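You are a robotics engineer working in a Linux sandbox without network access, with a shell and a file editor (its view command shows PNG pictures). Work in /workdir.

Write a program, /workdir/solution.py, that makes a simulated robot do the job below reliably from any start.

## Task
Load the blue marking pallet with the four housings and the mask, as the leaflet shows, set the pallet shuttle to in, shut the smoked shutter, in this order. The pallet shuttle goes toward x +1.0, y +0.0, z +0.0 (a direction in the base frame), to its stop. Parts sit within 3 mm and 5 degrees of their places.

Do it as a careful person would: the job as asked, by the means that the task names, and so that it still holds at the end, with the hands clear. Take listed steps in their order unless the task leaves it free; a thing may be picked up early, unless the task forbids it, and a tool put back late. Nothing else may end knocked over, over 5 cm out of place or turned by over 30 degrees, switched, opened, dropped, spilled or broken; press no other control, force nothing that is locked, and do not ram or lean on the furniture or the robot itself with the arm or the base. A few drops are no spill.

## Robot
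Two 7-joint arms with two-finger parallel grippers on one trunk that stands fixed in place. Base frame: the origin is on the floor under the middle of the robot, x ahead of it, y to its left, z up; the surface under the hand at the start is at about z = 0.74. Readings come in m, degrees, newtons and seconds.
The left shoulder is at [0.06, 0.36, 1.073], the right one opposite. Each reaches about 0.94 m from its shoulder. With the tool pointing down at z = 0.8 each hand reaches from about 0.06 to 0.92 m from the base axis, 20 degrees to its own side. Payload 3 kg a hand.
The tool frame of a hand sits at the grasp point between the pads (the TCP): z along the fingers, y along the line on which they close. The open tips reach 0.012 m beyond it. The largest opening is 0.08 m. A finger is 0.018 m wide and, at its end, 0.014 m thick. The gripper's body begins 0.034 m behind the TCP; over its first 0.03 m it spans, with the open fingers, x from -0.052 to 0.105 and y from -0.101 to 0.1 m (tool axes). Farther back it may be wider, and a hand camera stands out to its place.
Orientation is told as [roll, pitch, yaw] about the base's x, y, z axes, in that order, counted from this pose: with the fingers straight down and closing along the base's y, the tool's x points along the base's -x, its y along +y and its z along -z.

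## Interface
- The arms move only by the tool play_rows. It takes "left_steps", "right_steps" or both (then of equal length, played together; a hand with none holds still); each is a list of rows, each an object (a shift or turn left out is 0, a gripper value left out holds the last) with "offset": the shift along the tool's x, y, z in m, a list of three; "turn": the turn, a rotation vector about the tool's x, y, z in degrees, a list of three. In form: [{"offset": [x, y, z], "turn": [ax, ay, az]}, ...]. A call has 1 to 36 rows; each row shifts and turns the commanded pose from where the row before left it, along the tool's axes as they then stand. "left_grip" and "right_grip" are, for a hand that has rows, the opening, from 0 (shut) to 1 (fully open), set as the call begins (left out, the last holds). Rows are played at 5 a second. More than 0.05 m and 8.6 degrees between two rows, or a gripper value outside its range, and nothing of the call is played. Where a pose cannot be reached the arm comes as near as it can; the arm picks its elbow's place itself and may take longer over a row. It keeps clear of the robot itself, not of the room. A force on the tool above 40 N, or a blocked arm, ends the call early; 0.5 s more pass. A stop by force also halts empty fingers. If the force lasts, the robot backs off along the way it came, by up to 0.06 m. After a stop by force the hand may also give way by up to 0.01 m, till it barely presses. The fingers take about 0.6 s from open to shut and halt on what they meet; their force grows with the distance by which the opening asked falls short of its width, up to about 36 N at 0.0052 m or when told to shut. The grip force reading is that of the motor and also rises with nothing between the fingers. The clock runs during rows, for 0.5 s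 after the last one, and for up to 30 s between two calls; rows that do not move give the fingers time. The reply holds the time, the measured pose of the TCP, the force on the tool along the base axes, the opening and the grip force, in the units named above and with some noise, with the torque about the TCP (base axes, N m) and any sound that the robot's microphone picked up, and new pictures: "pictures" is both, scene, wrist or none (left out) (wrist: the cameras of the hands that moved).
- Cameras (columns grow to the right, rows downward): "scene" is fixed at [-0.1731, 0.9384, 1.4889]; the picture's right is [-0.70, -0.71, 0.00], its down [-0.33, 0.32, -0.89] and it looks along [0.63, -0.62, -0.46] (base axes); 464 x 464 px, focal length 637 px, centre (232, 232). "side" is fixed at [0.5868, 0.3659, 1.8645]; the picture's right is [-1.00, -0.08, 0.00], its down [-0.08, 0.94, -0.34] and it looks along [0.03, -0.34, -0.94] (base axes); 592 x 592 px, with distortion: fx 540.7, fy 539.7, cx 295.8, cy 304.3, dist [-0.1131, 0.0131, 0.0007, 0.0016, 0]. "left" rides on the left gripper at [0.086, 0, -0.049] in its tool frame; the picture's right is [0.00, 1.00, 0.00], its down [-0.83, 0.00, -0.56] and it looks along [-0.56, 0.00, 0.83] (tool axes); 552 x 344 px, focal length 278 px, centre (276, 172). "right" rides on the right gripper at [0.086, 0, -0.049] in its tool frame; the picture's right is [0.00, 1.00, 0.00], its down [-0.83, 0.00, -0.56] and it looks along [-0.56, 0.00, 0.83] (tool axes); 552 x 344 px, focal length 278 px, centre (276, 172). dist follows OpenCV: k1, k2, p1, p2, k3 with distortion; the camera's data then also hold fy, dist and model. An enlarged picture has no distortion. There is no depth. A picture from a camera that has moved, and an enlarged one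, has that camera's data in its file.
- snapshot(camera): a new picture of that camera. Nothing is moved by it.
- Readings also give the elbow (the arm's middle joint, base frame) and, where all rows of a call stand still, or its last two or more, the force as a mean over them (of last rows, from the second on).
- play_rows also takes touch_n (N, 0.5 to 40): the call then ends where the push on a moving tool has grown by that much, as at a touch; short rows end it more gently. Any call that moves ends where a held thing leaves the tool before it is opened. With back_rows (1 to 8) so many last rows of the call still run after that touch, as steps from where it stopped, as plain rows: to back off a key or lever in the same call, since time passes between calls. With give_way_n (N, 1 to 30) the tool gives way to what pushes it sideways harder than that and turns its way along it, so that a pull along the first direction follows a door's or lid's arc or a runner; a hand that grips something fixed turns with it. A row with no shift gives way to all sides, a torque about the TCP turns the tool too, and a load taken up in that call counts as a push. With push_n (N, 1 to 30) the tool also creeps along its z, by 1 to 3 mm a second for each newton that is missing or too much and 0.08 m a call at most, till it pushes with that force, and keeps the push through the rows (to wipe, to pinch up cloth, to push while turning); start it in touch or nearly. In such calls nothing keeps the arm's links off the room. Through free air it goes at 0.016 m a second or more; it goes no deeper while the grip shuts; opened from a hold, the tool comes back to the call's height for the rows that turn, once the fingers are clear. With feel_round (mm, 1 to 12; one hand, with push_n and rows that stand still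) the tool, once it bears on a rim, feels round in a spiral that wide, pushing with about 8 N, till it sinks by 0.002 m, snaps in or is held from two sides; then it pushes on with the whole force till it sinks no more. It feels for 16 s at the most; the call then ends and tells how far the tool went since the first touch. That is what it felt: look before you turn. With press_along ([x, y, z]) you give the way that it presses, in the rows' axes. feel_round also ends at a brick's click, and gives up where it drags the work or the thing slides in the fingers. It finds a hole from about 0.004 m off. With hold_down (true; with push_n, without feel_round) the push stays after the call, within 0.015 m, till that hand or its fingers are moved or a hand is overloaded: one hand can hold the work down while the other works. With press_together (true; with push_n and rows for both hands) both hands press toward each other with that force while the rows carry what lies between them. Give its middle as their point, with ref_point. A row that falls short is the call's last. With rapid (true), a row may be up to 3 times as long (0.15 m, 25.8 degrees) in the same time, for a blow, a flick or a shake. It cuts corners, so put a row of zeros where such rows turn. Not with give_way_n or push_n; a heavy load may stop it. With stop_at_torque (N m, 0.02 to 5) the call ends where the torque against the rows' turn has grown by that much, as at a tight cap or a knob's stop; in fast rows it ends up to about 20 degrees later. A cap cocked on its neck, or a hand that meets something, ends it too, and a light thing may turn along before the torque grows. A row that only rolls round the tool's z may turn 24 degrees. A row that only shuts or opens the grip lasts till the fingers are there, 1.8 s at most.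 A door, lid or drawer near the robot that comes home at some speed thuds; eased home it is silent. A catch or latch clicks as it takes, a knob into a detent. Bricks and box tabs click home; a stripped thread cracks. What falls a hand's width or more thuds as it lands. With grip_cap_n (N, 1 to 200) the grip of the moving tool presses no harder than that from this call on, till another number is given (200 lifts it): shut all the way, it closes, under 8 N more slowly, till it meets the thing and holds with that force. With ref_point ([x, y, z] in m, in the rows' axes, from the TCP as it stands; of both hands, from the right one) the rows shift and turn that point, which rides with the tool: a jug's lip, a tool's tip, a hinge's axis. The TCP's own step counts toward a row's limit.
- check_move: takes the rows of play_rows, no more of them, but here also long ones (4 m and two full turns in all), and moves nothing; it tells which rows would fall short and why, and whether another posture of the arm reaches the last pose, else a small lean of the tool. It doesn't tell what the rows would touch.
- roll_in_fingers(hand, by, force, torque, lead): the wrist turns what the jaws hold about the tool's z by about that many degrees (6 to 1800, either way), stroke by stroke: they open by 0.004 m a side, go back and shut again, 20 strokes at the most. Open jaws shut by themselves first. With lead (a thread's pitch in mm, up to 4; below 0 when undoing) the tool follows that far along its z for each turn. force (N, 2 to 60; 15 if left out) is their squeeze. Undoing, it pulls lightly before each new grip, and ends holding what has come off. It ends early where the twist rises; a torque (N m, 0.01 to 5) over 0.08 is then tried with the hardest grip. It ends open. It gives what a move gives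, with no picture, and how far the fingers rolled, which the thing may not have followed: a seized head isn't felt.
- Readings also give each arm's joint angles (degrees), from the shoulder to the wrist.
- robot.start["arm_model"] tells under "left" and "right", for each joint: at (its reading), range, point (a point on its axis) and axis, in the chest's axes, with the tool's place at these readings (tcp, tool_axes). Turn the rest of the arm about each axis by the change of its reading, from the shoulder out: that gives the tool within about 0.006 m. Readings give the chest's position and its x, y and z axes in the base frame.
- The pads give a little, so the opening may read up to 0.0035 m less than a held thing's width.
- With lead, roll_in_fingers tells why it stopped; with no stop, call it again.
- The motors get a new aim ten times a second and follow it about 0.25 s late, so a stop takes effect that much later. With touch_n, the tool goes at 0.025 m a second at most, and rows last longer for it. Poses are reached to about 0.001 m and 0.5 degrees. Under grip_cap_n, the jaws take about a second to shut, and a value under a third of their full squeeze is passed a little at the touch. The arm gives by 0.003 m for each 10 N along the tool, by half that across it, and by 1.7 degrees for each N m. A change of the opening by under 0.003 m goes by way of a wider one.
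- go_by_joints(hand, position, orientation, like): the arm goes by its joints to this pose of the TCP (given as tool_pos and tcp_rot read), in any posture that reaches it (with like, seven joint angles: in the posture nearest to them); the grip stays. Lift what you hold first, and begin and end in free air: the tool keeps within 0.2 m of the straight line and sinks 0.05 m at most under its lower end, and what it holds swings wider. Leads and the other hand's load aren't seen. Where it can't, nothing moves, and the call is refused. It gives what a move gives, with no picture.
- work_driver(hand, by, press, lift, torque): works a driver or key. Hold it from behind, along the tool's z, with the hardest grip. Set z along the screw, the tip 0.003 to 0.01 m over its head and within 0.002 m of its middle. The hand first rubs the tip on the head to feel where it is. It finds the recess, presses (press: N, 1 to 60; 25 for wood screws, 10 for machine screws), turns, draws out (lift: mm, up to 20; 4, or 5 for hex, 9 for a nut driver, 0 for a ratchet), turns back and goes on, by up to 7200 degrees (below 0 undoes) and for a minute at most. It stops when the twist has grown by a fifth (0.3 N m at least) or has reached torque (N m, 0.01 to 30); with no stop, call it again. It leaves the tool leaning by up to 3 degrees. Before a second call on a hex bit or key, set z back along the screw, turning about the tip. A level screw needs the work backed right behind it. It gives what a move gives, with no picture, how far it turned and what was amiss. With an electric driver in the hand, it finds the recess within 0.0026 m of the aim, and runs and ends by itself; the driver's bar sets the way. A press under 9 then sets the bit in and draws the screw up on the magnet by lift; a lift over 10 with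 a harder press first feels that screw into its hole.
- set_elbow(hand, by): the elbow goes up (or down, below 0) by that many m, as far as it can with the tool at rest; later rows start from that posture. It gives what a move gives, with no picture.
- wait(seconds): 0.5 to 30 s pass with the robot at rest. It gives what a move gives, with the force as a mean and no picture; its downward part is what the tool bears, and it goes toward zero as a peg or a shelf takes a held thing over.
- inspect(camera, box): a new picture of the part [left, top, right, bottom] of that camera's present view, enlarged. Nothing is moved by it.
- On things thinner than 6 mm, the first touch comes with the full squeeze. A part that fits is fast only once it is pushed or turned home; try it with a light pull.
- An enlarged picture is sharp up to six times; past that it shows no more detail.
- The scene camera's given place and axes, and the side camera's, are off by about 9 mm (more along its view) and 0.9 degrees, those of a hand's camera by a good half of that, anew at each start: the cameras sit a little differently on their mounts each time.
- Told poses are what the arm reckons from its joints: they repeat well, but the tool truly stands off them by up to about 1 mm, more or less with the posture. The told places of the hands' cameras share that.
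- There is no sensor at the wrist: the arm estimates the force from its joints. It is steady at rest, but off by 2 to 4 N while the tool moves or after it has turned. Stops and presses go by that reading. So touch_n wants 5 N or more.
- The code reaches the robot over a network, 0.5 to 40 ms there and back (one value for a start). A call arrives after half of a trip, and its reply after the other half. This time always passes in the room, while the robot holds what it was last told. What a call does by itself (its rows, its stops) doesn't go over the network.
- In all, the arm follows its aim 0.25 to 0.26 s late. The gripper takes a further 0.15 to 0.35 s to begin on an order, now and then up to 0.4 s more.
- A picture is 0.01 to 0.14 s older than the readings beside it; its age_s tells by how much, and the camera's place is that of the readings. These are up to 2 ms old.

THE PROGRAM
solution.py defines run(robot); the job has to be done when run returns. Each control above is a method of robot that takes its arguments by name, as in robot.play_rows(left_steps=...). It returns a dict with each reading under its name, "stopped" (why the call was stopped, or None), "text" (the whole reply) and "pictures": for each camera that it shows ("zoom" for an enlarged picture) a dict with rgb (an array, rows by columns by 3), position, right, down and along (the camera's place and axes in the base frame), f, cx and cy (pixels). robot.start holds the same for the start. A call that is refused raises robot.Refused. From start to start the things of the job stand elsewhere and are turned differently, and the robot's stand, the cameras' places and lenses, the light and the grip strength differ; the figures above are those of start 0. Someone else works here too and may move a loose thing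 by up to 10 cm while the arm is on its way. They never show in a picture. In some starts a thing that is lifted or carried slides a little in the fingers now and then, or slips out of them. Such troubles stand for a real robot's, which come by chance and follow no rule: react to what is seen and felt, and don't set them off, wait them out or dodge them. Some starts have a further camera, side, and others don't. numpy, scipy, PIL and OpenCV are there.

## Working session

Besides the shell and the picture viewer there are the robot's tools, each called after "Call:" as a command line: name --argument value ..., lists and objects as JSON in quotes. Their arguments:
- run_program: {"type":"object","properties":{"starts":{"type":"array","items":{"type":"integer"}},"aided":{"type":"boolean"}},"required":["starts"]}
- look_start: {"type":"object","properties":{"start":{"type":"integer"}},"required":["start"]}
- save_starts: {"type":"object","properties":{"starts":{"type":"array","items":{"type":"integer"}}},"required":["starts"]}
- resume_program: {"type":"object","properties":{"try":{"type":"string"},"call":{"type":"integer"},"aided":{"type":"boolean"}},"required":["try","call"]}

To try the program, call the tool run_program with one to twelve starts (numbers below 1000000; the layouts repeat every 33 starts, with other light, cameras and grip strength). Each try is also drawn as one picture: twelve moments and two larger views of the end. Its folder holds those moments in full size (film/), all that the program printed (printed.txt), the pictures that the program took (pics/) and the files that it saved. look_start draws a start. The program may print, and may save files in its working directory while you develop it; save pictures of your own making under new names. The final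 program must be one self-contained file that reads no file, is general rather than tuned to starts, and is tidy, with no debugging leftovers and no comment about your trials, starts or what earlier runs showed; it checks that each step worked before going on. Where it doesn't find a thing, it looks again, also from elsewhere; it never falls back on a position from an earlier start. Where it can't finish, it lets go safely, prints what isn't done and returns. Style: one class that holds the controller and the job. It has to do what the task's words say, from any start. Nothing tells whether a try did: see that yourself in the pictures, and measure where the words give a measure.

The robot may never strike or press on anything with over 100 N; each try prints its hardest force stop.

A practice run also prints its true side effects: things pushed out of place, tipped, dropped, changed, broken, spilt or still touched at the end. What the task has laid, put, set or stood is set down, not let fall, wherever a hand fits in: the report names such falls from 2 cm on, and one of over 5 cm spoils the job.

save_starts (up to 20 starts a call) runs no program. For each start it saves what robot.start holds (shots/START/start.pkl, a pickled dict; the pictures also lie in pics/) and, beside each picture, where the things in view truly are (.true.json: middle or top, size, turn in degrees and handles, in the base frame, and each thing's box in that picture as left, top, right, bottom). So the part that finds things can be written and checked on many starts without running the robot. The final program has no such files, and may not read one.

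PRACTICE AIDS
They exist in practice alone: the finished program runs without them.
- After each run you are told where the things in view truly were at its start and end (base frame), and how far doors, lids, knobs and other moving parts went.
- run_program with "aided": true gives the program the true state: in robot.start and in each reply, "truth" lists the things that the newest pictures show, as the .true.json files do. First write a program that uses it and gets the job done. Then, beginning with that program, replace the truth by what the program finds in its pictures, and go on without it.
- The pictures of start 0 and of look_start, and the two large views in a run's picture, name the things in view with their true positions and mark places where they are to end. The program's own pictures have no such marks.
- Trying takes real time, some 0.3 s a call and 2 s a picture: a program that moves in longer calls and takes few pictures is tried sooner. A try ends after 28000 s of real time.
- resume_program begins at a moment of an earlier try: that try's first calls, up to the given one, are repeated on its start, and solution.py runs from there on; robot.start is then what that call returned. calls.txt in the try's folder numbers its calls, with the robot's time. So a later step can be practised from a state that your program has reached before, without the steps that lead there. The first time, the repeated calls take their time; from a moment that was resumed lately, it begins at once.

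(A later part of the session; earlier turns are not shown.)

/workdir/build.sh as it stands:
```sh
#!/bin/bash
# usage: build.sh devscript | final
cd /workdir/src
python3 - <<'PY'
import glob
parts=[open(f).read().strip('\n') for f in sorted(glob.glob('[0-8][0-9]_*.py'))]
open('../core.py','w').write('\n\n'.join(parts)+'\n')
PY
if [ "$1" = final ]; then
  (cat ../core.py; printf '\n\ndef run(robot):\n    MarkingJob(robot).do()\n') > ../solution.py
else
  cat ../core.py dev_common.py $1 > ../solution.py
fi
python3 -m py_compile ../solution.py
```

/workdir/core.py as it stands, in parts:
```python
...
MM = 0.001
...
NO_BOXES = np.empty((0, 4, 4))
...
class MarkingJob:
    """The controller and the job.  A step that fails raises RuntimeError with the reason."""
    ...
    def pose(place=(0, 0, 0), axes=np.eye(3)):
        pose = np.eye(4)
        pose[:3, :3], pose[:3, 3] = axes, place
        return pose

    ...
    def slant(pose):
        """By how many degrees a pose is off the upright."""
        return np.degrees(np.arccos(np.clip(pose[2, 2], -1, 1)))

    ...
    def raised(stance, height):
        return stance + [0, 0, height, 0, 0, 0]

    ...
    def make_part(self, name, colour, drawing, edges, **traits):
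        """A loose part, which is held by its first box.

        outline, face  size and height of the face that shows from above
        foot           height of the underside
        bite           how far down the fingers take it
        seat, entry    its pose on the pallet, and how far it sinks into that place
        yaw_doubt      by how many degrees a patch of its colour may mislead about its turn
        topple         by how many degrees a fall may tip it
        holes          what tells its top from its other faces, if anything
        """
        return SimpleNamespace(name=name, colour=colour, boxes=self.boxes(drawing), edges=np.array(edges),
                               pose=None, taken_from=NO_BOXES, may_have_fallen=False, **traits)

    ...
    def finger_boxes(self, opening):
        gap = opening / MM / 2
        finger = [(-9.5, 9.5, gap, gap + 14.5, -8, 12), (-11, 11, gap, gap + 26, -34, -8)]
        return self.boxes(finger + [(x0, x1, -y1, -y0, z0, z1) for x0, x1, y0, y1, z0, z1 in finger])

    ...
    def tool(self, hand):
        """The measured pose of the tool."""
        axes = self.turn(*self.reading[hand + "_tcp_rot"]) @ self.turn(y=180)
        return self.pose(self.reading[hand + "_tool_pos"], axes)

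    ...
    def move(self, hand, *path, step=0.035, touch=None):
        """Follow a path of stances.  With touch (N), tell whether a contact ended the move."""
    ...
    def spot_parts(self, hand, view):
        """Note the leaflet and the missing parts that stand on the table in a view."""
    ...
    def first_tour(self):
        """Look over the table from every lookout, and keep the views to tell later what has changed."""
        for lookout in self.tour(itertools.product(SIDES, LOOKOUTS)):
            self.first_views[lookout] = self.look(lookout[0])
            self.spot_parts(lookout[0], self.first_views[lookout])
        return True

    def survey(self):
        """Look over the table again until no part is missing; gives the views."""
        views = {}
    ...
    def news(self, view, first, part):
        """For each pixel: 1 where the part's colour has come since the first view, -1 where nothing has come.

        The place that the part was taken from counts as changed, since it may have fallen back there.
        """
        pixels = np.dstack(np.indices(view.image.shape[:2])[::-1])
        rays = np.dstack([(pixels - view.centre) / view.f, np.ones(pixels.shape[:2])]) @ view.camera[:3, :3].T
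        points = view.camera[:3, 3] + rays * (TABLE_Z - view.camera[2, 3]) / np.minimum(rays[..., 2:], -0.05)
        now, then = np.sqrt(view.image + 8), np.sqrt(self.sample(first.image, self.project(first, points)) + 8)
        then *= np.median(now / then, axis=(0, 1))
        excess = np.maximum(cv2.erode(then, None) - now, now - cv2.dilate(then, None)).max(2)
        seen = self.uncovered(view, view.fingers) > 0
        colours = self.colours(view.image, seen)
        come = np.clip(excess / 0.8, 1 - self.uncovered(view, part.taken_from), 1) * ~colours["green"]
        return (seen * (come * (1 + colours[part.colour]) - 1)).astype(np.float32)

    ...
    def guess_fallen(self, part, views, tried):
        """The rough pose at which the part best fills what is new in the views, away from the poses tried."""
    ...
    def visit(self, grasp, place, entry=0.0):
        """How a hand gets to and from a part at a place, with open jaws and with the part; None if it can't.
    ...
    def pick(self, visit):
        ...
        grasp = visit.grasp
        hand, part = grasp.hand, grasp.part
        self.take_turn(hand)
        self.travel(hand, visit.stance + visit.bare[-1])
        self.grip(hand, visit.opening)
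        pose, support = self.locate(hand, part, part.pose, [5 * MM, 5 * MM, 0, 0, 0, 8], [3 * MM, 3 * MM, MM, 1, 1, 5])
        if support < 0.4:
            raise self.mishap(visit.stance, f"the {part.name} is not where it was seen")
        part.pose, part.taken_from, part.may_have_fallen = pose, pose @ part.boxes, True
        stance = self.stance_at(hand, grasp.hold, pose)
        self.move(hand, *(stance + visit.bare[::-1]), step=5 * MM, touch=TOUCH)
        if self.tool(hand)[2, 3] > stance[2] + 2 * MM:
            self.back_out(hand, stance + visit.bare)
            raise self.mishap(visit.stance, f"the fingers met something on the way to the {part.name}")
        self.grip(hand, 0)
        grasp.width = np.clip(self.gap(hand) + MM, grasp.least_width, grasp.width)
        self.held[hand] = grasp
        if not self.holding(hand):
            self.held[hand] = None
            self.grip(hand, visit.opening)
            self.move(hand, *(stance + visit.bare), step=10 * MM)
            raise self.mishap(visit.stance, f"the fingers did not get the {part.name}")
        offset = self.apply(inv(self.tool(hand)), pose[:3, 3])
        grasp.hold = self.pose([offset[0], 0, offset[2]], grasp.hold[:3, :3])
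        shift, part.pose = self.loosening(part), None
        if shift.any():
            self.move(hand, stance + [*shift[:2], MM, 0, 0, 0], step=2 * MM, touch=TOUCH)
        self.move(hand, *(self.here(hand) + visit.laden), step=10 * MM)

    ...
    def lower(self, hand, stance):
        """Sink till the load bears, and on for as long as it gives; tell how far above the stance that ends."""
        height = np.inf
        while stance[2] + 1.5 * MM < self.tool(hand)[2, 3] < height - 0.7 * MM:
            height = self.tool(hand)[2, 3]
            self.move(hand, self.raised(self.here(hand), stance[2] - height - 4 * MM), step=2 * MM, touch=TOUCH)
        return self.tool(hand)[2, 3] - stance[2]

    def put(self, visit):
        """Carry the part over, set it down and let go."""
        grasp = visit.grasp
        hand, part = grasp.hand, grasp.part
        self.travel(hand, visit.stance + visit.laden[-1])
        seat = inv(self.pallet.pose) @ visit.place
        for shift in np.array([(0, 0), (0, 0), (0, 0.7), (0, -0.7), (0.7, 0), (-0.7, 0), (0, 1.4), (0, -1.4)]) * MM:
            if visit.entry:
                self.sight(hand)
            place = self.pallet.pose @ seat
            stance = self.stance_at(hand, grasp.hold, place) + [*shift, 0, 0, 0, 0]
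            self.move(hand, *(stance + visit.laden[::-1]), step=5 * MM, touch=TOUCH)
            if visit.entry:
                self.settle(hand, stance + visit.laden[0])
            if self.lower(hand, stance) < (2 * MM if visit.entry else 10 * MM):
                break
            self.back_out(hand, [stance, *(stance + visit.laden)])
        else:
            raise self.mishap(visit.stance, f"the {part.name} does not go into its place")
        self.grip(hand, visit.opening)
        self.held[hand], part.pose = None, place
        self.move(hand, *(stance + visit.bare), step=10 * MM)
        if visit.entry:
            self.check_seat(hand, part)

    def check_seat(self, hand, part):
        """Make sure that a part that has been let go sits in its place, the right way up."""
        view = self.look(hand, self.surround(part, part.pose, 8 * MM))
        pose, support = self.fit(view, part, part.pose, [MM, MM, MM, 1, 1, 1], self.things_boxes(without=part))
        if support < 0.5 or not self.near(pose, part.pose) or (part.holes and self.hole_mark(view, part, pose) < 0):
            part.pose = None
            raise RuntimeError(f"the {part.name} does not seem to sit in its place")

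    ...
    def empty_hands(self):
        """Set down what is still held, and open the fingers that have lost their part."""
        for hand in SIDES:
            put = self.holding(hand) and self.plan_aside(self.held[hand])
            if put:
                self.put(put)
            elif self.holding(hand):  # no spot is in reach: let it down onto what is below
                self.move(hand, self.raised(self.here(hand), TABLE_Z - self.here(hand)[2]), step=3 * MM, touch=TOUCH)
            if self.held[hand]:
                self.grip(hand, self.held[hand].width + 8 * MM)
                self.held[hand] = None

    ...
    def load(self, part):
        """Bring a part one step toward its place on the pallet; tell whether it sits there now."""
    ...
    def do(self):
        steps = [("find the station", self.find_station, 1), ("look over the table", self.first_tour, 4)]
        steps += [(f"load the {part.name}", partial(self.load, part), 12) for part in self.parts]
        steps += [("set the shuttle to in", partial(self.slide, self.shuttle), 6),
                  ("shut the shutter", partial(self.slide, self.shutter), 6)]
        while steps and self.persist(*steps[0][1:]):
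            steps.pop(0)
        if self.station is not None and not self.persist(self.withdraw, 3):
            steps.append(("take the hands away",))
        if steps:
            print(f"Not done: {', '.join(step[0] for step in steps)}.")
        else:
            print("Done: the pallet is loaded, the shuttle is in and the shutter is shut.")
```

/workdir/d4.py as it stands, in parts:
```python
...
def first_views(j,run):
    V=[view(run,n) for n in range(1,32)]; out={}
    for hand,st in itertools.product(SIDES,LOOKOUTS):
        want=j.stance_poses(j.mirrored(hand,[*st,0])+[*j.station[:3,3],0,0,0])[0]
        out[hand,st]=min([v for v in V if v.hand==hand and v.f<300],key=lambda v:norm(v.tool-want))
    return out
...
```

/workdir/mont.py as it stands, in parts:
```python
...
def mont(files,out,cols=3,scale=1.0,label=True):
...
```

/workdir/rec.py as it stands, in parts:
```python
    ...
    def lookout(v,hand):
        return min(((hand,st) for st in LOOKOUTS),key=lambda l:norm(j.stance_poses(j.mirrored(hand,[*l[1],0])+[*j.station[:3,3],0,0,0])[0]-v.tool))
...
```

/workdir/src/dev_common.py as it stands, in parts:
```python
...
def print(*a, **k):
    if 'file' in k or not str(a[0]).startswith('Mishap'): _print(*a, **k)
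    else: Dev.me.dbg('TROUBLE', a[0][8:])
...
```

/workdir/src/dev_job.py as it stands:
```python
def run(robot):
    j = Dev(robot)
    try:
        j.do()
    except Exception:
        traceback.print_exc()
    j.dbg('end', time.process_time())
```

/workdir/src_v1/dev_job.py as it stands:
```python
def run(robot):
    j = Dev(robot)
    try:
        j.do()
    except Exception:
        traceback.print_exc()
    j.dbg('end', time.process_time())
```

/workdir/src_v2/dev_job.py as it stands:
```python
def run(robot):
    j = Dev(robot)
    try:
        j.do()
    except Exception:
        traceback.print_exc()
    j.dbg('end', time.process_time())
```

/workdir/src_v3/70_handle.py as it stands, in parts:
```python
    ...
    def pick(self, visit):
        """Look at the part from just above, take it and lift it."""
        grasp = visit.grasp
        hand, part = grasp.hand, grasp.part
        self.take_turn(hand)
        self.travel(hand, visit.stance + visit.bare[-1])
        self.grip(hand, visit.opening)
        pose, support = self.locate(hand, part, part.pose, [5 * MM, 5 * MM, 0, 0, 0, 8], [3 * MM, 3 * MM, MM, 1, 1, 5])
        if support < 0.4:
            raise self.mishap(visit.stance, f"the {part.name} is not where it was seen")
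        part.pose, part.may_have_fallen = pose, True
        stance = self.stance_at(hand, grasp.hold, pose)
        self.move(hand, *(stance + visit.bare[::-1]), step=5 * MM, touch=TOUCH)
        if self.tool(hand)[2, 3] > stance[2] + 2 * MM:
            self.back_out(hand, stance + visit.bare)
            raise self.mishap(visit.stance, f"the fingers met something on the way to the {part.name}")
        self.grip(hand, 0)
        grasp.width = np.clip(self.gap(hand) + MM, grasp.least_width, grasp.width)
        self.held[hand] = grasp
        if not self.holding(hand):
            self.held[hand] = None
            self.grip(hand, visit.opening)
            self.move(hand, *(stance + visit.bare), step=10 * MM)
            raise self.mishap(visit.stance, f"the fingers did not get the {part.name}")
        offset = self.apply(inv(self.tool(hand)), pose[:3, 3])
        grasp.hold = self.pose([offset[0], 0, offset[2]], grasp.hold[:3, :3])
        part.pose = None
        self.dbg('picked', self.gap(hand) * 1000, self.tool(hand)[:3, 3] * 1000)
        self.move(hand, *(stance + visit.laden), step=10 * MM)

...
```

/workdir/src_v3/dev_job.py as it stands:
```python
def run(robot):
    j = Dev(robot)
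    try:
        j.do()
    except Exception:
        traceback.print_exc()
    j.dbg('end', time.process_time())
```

```bash
cd /workdir && cat > u1.py <<'E'
import json, pickle, sys, cv2, numpy as np
from types import SimpleNamespace
from numpy.linalg import inv, norm
from core import *
np.set_printoptions(suppress=True, precision=3, linewidth=200)
RUN='runs/038_start210/pics/'
class R: start=pickle.load(open('shots/%d/start.pkl'%(210%33),'rb'))
j=MarkingJob(R())
j.station=j.pallet.pose=j.pose([0.685,0.04,0.78])
def view(n,hand):
    d=json.load(open(RUN+f'{n:03d}_{hand}.json')); im=cv2.imread(RUN+f'{n:03d}_{hand}.png')[...,::-1]
    cam=j.pose(d['position'],np.column_stack([d['right'],d['down'],d['along']])); tool=cam@inv(j.mount[hand])
    return SimpleNamespace(image=cv2.GaussianBlur(im.astype(np.float32),(0,0),0.8),f=d['f'],centre=np.array([d['cx'],d['cy']])-0.5,camera=cam,tool=tool,fingers=tool@j.finger_boxes(0.08))
def views(r,l): return {**{('right',i):view(n,'right') for i,n in enumerate(r)},**{('left',i):view(n,'left') for i,n in enumerate(l)}}
j.first_views=views([21,27,31,35,38],[51,56,58,62,65])
SETS=[views([256,261,266,272,274],[277,281,287,289,292]),views([340,346,351,358,360],[364,370,374,376,379]),views([425,430,433,439,441],[444,450,454,456,459])]
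j.parts[0].pose=j.pallet.pose@j.parts[0].seat
part=j.parts[1]
if __name__=='__main__':
    for V in SETS:
        tried=[]
        for k in range(3):
            G=j.guess_fallen(part,V,tried); tried.append(G); print((G-j.station)[:3,3], round(j.slant(G)), end='   ')
        print()
    from mont import mont
    V=SETS[0]; ims=[]
    for k in V:
        n=j.news(V[k],j.first_views[k],part)
        im=V[k].image[...,::-1].astype(np.uint8).copy()
        im[n>0.3]=(0,0,255); im[(n>-0.5)&(n<=0.3)&(n!=0)]=(0,255,255)
        ims.append(im)
    mont(ims,'v/a.png',3,0.85)
E
python u1.py
```

```text
[-0.084  0.191 -0.005] 91   [-0.235 -0.217 -0.018] 177   [-0.219  0.243  0.009] 174   
[-0.084  0.197 -0.005] 64   [-0.279 -0.076  0.01 ] 135   [-0.309 -0.06  -0.019] 51   
[-0.084  0.195 -0.005] 84   [-0.22  -0.485 -0.016] 105   [-0.251 -0.467 -0.015] 156   
```

View /workdir/v/a.png

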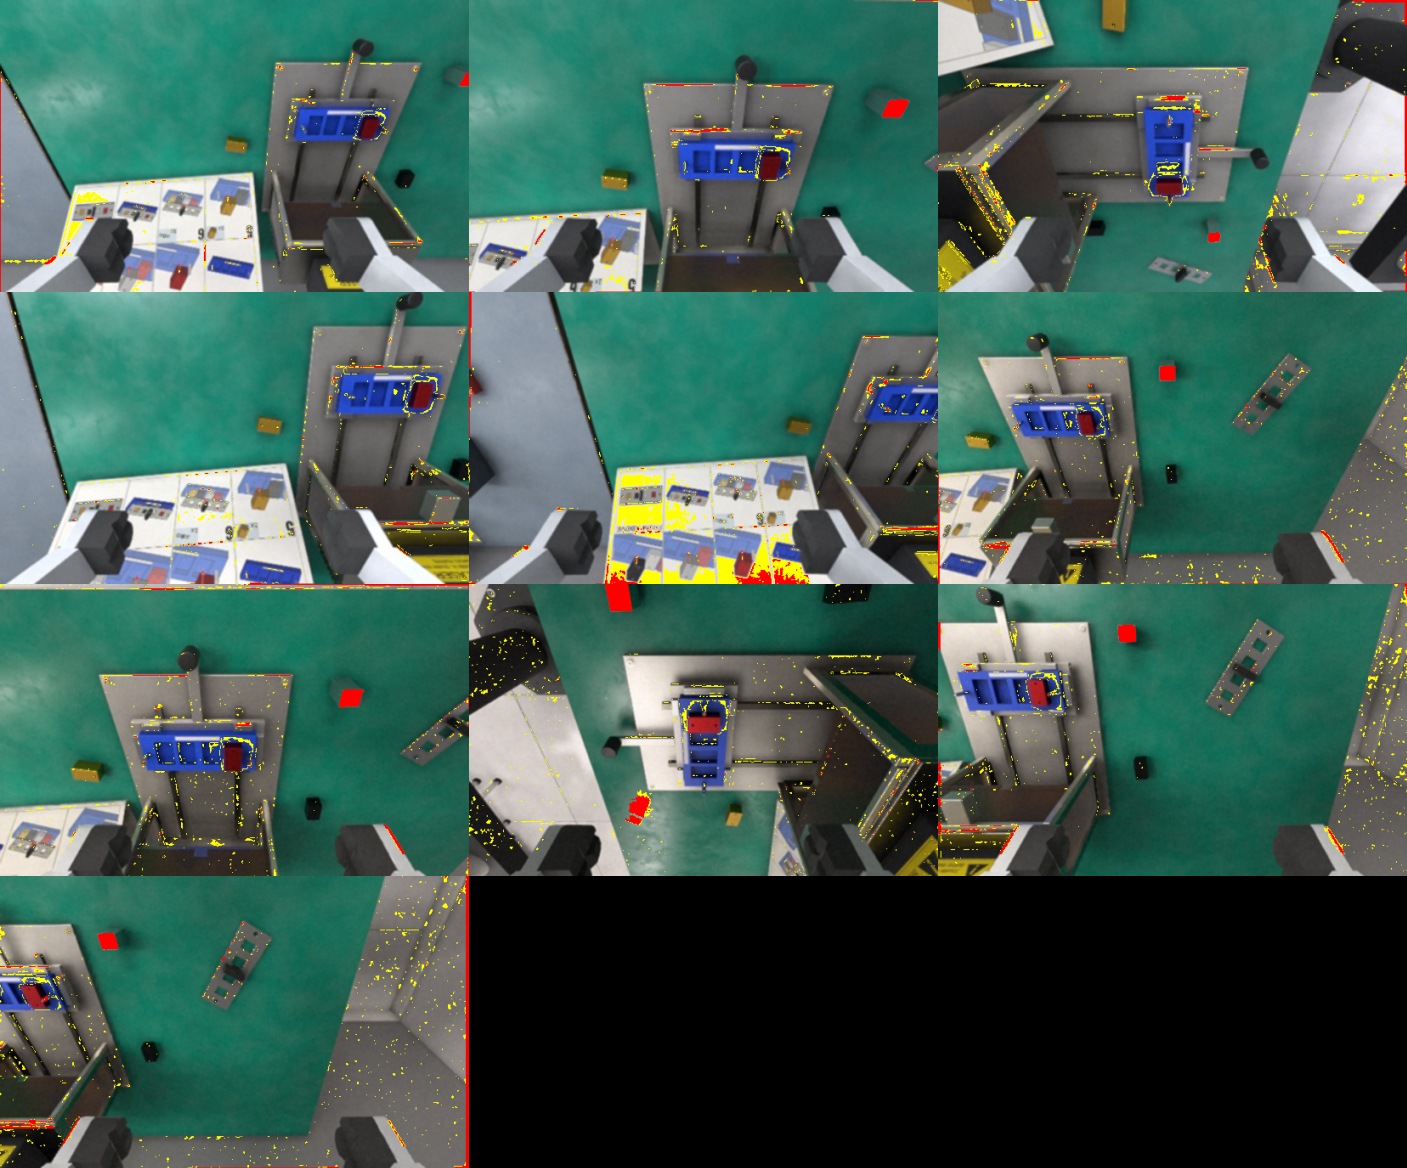

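```bash
cd /workdir && python - <<'E'
def sub(p,old,new):
    s=open('src/'+p).read(); assert s.count(old)==1,(p,old); open('src/'+p,'w').write(s.replace(old,new))
sub('10_geom.py','taken_from=NO_BOXES','first_place=NO_BOXES')
sub('50_parts.py','''            self.spot_parts(lookout[0], self.first_views[lookout])
        return True
''','''            self.spot_parts(lookout[0], self.first_views[lookout])
        for part in self.parts:
            part.first_place = NO_BOXES if part.pose is None else part.pose @ part.boxes
        return True
''')
sub('55_search.py','The place that the part was taken from counts as changed, since it may have fallen back there.','The place that the part had then counts as changed, since it may have fallen back there.')
sub('55_search.py','part.taken_from','part.first_place')
sub('70_handle.py','part.pose, part.taken_from, part.may_have_fallen = pose, pose @ part.boxes, True','part.pose, part.may_have_fallen = pose, True')
sub('70_handle.py','''"""Carry the part over, set it down and let go."""''','''"""Carry the part over, set it down and let go; tell whether it came down at the height that was planned."""''')
sub('70_handle.py','''            if self.lower(hand, stance) < (2 * MM if visit.entry else 10 * MM):
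                break
''','''            height = self.lower(hand, stance)
            if height < 2 * MM or not visit.entry:
                break
''')
sub('70_handle.py','''        self.move(hand, *(stance + visit.bare), step=10 * MM)
        if visit.entry:
            self.check_seat(hand, part)
''','''        self.move(hand, *(self.raised(stance, max(height, 0)) + visit.bare), step=10 * MM)
        if visit.entry:
            self.check_seat(hand, part)
        return height < 4 * MM
''')
sub('80_job.py','''        self.put(put)
        part.may_have_fallen = in_doubt
''','''        as_planned = self.put(put)
        part.may_have_fallen = in_doubt or not as_planned
''')
sub('80_job.py','partial(self.load, part), 12)','partial(self.load, part), 20)')
E
grep -n 'taken_from' src/*.py *.py | grep -v 'final_cand\|solution.py\|core.py'; ./build.sh final; awk 'length>120' solution.py; cat src/75_slide.py
python - <<'E'
import glob
from mont import mont
d='runs/038_start208/'
calls=[l.split() for l in open(d+'calls.txt')]
# zoom pictures taken at a pick: an inspect that follows a wait
zs=sorted(glob.glob(d+'pics/*_zoom.png')); ins=[i for i,c in enumerate(calls) if c[3]=='inspect']
print(len(zs),len(ins))
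sel=[(zs[k],calls[i][1]) for k,i in enumerate(ins) if calls[i-1][3]=='wait']
print([(f[-12:-9],t) for f,t in sel])
mont([f for f,t in sel],'v/a.png',4,0.6)
E
```

```text
s4.py:5:    part.taken_from=j.pose(c-[-0.002,0.001,0.011*(part.name=='mask')],j.turn(z=r['true']['yaw']+91))@part.boxes

    # ------------------------------------------------------------------ dragging and sliding

    def best_stroke(self, starts, shift, opening, now, then):
        """The best way to begin at one of these starts (hand and stance), make a shift and get away; or None.

        now, then: the obstacles before and after the shift.
        """
        strokes = []
        for hand, stance in starts:
            end = stance + np.pad(shift, (0, 3))
            way_in, in_mark = self.way_out(hand, stance, 0.0, opening, now)
            way_out, out_mark = self.way_out(hand, end, 0.0, opening, then)
            if way_in is not None and way_out is not None:
                mark = min(in_mark, out_mark) - self.stretch(hand, end)[0] / 0.02 - self.strain(hand, stance)
                strokes.append(SimpleNamespace(hand=hand, stance=stance, end=end, opening=opening,
                                               way_in=way_in, way_out=way_out, mark=mark))
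        for stroke in sorted(strokes, key=lambda stroke: -stroke.mark)[:8]:
            if self.can_follow(stroke.hand, [stroke.stance + stroke.way_in[-1], stroke.stance, stroke.end]):
                return stroke
        return None

    def begin_stroke(self, stroke):
        """Go to where a stroke begins; tell whether the fingers met something on the way."""
        self.travel(stroke.hand, stroke.stance + stroke.way_in[-1])
        self.grip(stroke.hand, stroke.opening)
        return self.move(stroke.hand, *(stroke.stance + stroke.way_in[::-1]), step=5 * MM, touch=TOUCH)

    def plan_drag(self, part):
        """A stroke of shut fingers on top of a part that draws it to where most grasps fit."""
        obstacles, shifts = self.obstacles(without=part), []
        boxes = self.pose([0, 0, 3 * MM]) @ part.pose @ part.boxes
        least_room = min(self.clearance(boxes, obstacles), 0) - MM
        for shift in self.level_shifts(15 * MM, 30 * MM):
            end = self.pose(shift) @ part.pose
            room = min(self.clearance(self.pose(share * shift) @ boxes, obstacles) for share in (0.2, 0.5, 1))
            if room > least_room and end[0, 3] > self.station[0, 3] - SAFE_FRONT:
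                fitting = sum(self.visit(grasp, end) is not None for grasp in self.grasps(part, end))
                shifts.append((fitting + abs(end[1, 3] - self.station[1, 3]) / (10 * MM), shift))
        starts = [(grasp.hand, self.stance_at(grasp.hand, grasp.hold, part.pose) * [1, 1, 1, 1, 1, 0])
                  for grasp in self.grasps(part, part.pose, ON_TOP)]
        for _, shift in sorted(shifts, key=lambda entry: -entry[0]):
            stroke = self.best_stroke(starts, shift, 0.0, obstacles, obstacles)
            if stroke:
                return stroke
        raise RuntimeError(f"no hand can get at the {part.name}")

    def drag(self, part):
        """Press lightly on a part that no grasp fits, and draw it toward the open."""
        stroke = self.plan_drag(part)
        hand = stroke.hand
        if not self.begin_stroke(stroke):
            self.move(hand, self.raised(stroke.stance, -6 * MM), step=2 * MM, touch=TOUCH)
        pressing = self.raised(self.here(hand), -2 * MM)
        self.move(hand, pressing)
        self.move(hand, pressing + stroke.end - stroke.stance, step=2 * MM, touch=2 * TOUCH)
        part.pose, part.may_have_fallen = self.pose((self.here(hand) - pressing)[:3]) @ part.pose, True
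        self.move(hand, *(self.raised(self.here(hand), 5 * MM) + stroke.way_out), step=10 * MM)

    def shift_slider(self, slider, shift):
        """Note that a slider has moved, with all that rides on it."""
        if slider is self.shuttle:
            self.move_pallet(self.pose(shift - slider.shift) @ self.pallet.pose)
        slider.shift = shift

    def plan_slide(self, slider):
        """The stroke that takes a slider by its handle to its stop."""
        opening, shift = 2 * slider.boxes[0, 1, 1] + 16 * MM, slider.shift
        now = self.obstacles()
        self.shift_slider(slider, slider.travel)
        then = self.obstacles()
        self.shift_slider(slider, shift)
        starts = [(hand, np.array([*(self.station[:3, 3] + slider.hold + shift), 0, tilt, 0]))
                  for hand, tilt in itertools.product(SIDES, slider.tilts)]
        stroke = self.best_stroke(starts, slider.travel - shift, opening, now, then)
        if stroke is None:
            raise RuntimeError(f"no hand can work the {slider.name}")
        return stroke

    def sight_slider(self, hand, slider):
        """Note where the camera shows a slider along its runners, if it makes it out."""
        self.go_to_view(hand, CABIN_VIEW)
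        way = slider.travel / norm(slider.travel)
        if slider is self.shuttle:
            thing, pose, others = self.pallet, self.pallet.pose, self.things_boxes(without=self.pallet)
        else:
            thing, pose, others = slider, self.station @ self.pose(slider.shift), NO_BOXES
        view = self.look(hand, self.surround(thing, pose, 20 * MM))
        found, support = self.track(view, thing, pose, [*(np.abs(way) * 2 * MM + 0.5 * MM), 0.3, 0.3, 0.3],
                                    [*(np.abs(way) * 15 * MM), 0, 0, 0], others)
        if support > 0.5:
            self.shift_slider(slider, slider.shift + way * (way @ (found[:3, 3] - pose[:3, 3])))

    def slide(self, slider):
        """Take a slider by its handle and ease it to its stop; tell whether it stays there."""
        stroke = self.plan_slide(slider)
        hand, way = stroke.hand, np.pad(slider.travel / norm(slider.travel), (0, 3))
        if self.begin_stroke(stroke):
            self.back_out(hand, stroke.stance + stroke.way_in)
            raise self.mishap(stroke.stance, f"the fingers met something on the way to the {slider.name}")
        self.grip(hand, 0)
        stopped = False
        try:
            if abs(self.gap(hand) - 2 * slider.boxes[0, 1, 1]) < 4 * MM:
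                stopped = (self.move(hand, stroke.end - 6 * MM * way, step=5 * MM, touch=2 * TOUCH)
                           or self.move(hand, stroke.end + 10 * MM * way, step=1.5 * MM, touch=1.5 * TOUCH))
        finally:
            short = (stroke.end - self.stance(hand, self.tool(hand))) @ way
            at_stop = stopped and short < 5 * MM
            self.grip(hand, stroke.opening)
            self.shift_slider(slider, slider.travel - (0 if at_stop else max(short, 0)) * way[:3])
        if at_stop:
            self.move(hand, *(self.here(hand) + stroke.way_out), step=10 * MM)
        self.sight_slider(hand, slider)
        if not at_stop or (slider.travel - slider.shift) @ way[:3] > 3 * MM:
            raise self.mishap(stroke.stance, f"the {slider.name} has not come to its stop")
        return True
118 118
[('066', '74.1'), ('092', '104.1'), ('108', '118.2'), ('133', '148.1'), ('159', '189.3'), ('226', '271.9'), ('283', '357.3'), ('342', '433.9'), ('398', '520.4'), ('454', '606.7'), ('519', '691.8'), ('533', '720.0'), ('551', '756.0'), ('585', '808.9'), ('613', '848.1'), ('620', '866.5')]
```

View /workdir/v/a.png

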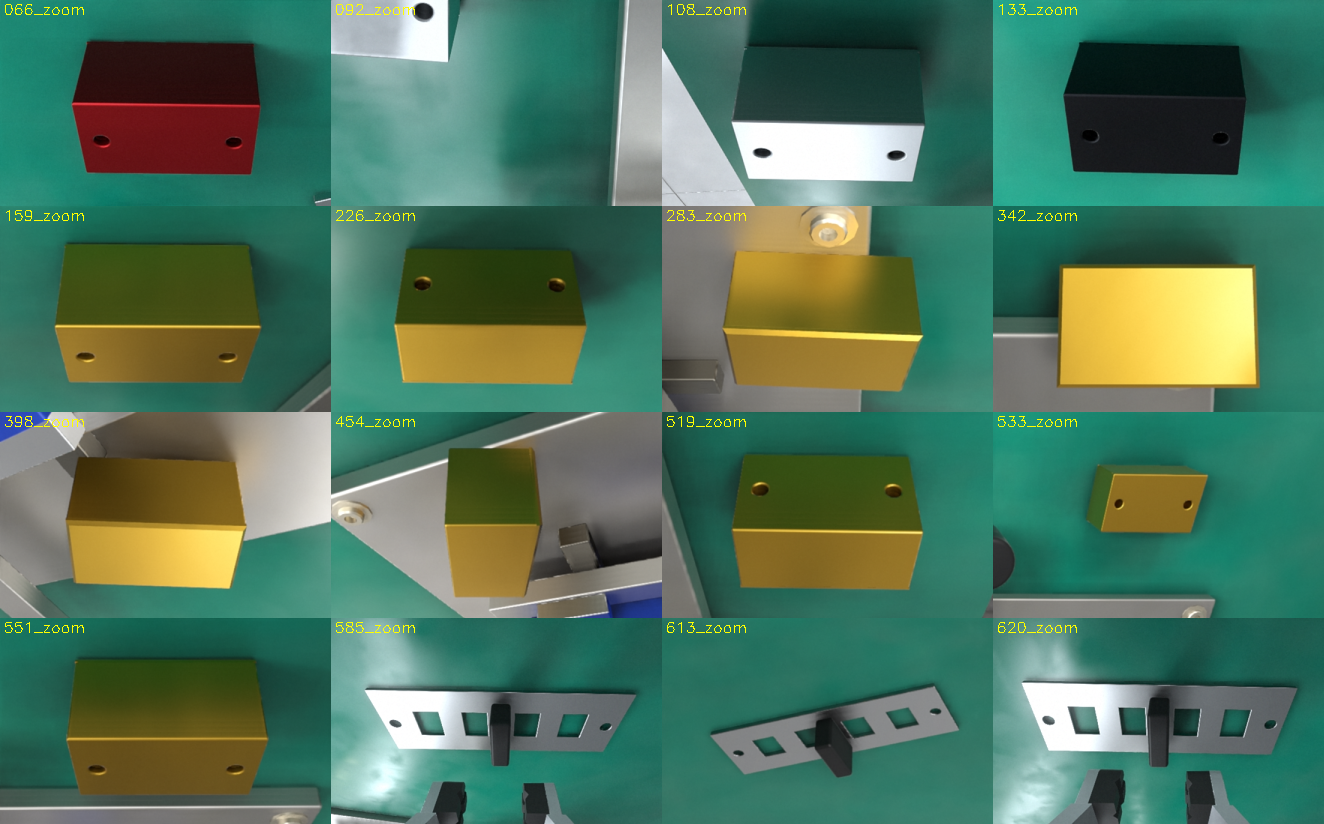

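```bash
cd /workdir && for d in runs/*_start*; do n=$(cat $d/printed.txt $d/log.txt 2>/dev/null | grep -c 'slipped out'); m=$(cat $d/printed.txt $d/log.txt 2>/dev/null | grep -c 'not where it was'); f=$(grep -c 'class Fumble\|fumble' $d/solution.py); [ $((n+m)) -gt 0 ] && echo -n "${d#runs/}:s$n/m$m/f$f  "; done; echo; cat lg.py; ./build.sh dev_job.py; df -h /workdir | tail -1
```

```text
013_start34:s2/m0/f0  013_start41:s4/m0/f0  013_start45:s2/m0/f0  014_start35:s3/m0/f0  015_start2:s10/m0/f0  016_start12:s6/m0/f1  016_start13:s8/m1/f1  016_start14:s4/m1/f1  016_start2:s2/m0/f1  018_start35:s2/m0/f0  018_start46:s4/m0/f0  018_start49:s4/m0/f0  018_start50:s0/m2/f0  018_start52:s2/m0/f0  019_start46:s8/m1/f0  019_start47:s2/m1/f0  019_start56:s4/m0/f0  019_start59:s4/m0/f0  019_start62:s0/m1/f0  020_start0:s2/m0/f1  020_start13:s4/m0/f1  020_start20:s2/m0/f1  023_start13:s4/m0/f0  027_start10:s2/m0/f1  027_start18:s2/m0/f1  027_start2:s4/m1/f1  027_start3:s2/m1/f1  027_start32:s0/m1/f1  028_start16:s2/m0/f1  028_start23:s0/m1/f1  028_start25:s2/m1/f1  028_start3:s4/m0/f1  028_start31:s6/m0/f1  028_start5:s4/m0/f1  028_start8:s6/m1/f1  029_start102:s0/m1/f0  029_start103:s1/m1/f0  029_start104:s0/m1/f0  029_start107:s1/m0/f0  029_start110:s0/m1/f0  029_start111:s0/m1/f0  031_start107:s2/m0/f0  032_start1:s0/m1/f1  032_start14:s4/m0/f1  032_start17:s6/m0/f1  032_start21:s2/m1/f1  032_start27:s0/m1/f1  032_start4:s0/m1/f1  032_start8:s4/m0/f1  033_start106:s4/m0/f0  033_start118:s2/m1/f0  033_start125:s2/m1/f0  033_start128:s2/m1/f0  033_start131:s0/m1/f0  033_start99:s0/m1/f0  038_start204:s1/m0/f0  038_start207:s0/m1/f0  038_start208:s7/m1/f0  038_start210:s5/m0/f0  039_start208:s4/m1/f0  039_start210:s2/m0/f0  
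import sys,re,glob
for d in sys.argv[1:]:
  for f in sorted(glob.glob(f'runs/{d}/log.txt')):
    print('==',f.split('/')[1])
    for e in re.split(r'\n(?=\[\d+\] )',open(f).read()):
        if 'MOVEFAIL' in e:
            L=e.split('\n'); hand=L[0].split()[2]
            if 'slipped' in L[0]: continue
            rows=[l.strip(' []') for l in L[1:] if l.strip().startswith('[')]
            rows=[' '.join('%.0f'%float(x) for x in r.split()) for r in rows]; rows=[r for i,r in enumerate(rows) if i==0 or r!=rows[i-1]]
            print(L[0][:200]); print('     ',' | '.join(rows)); print('     ',' '.join(l for l in L if l.startswith(hand) and any(k in l for k in('pos','rot','force:','joint','gap'))))
        elif re.search('TROUBLE|DROP|CANNOT|SEARCH|UNTWIST|ASIDE',e): print(re.sub(r'\s+',' ',e)[:230])
        elif re.search(r'\] plan .* 0.0 slant',e) or re.search(r'\] plan .* slant (?!0\.\d)',e): print(re.sub(r'\s+',' ',re.sub(r'(\d)\.\d*',r'\1',e)))
/dev/vda        252G   11G   71G  14% /
```

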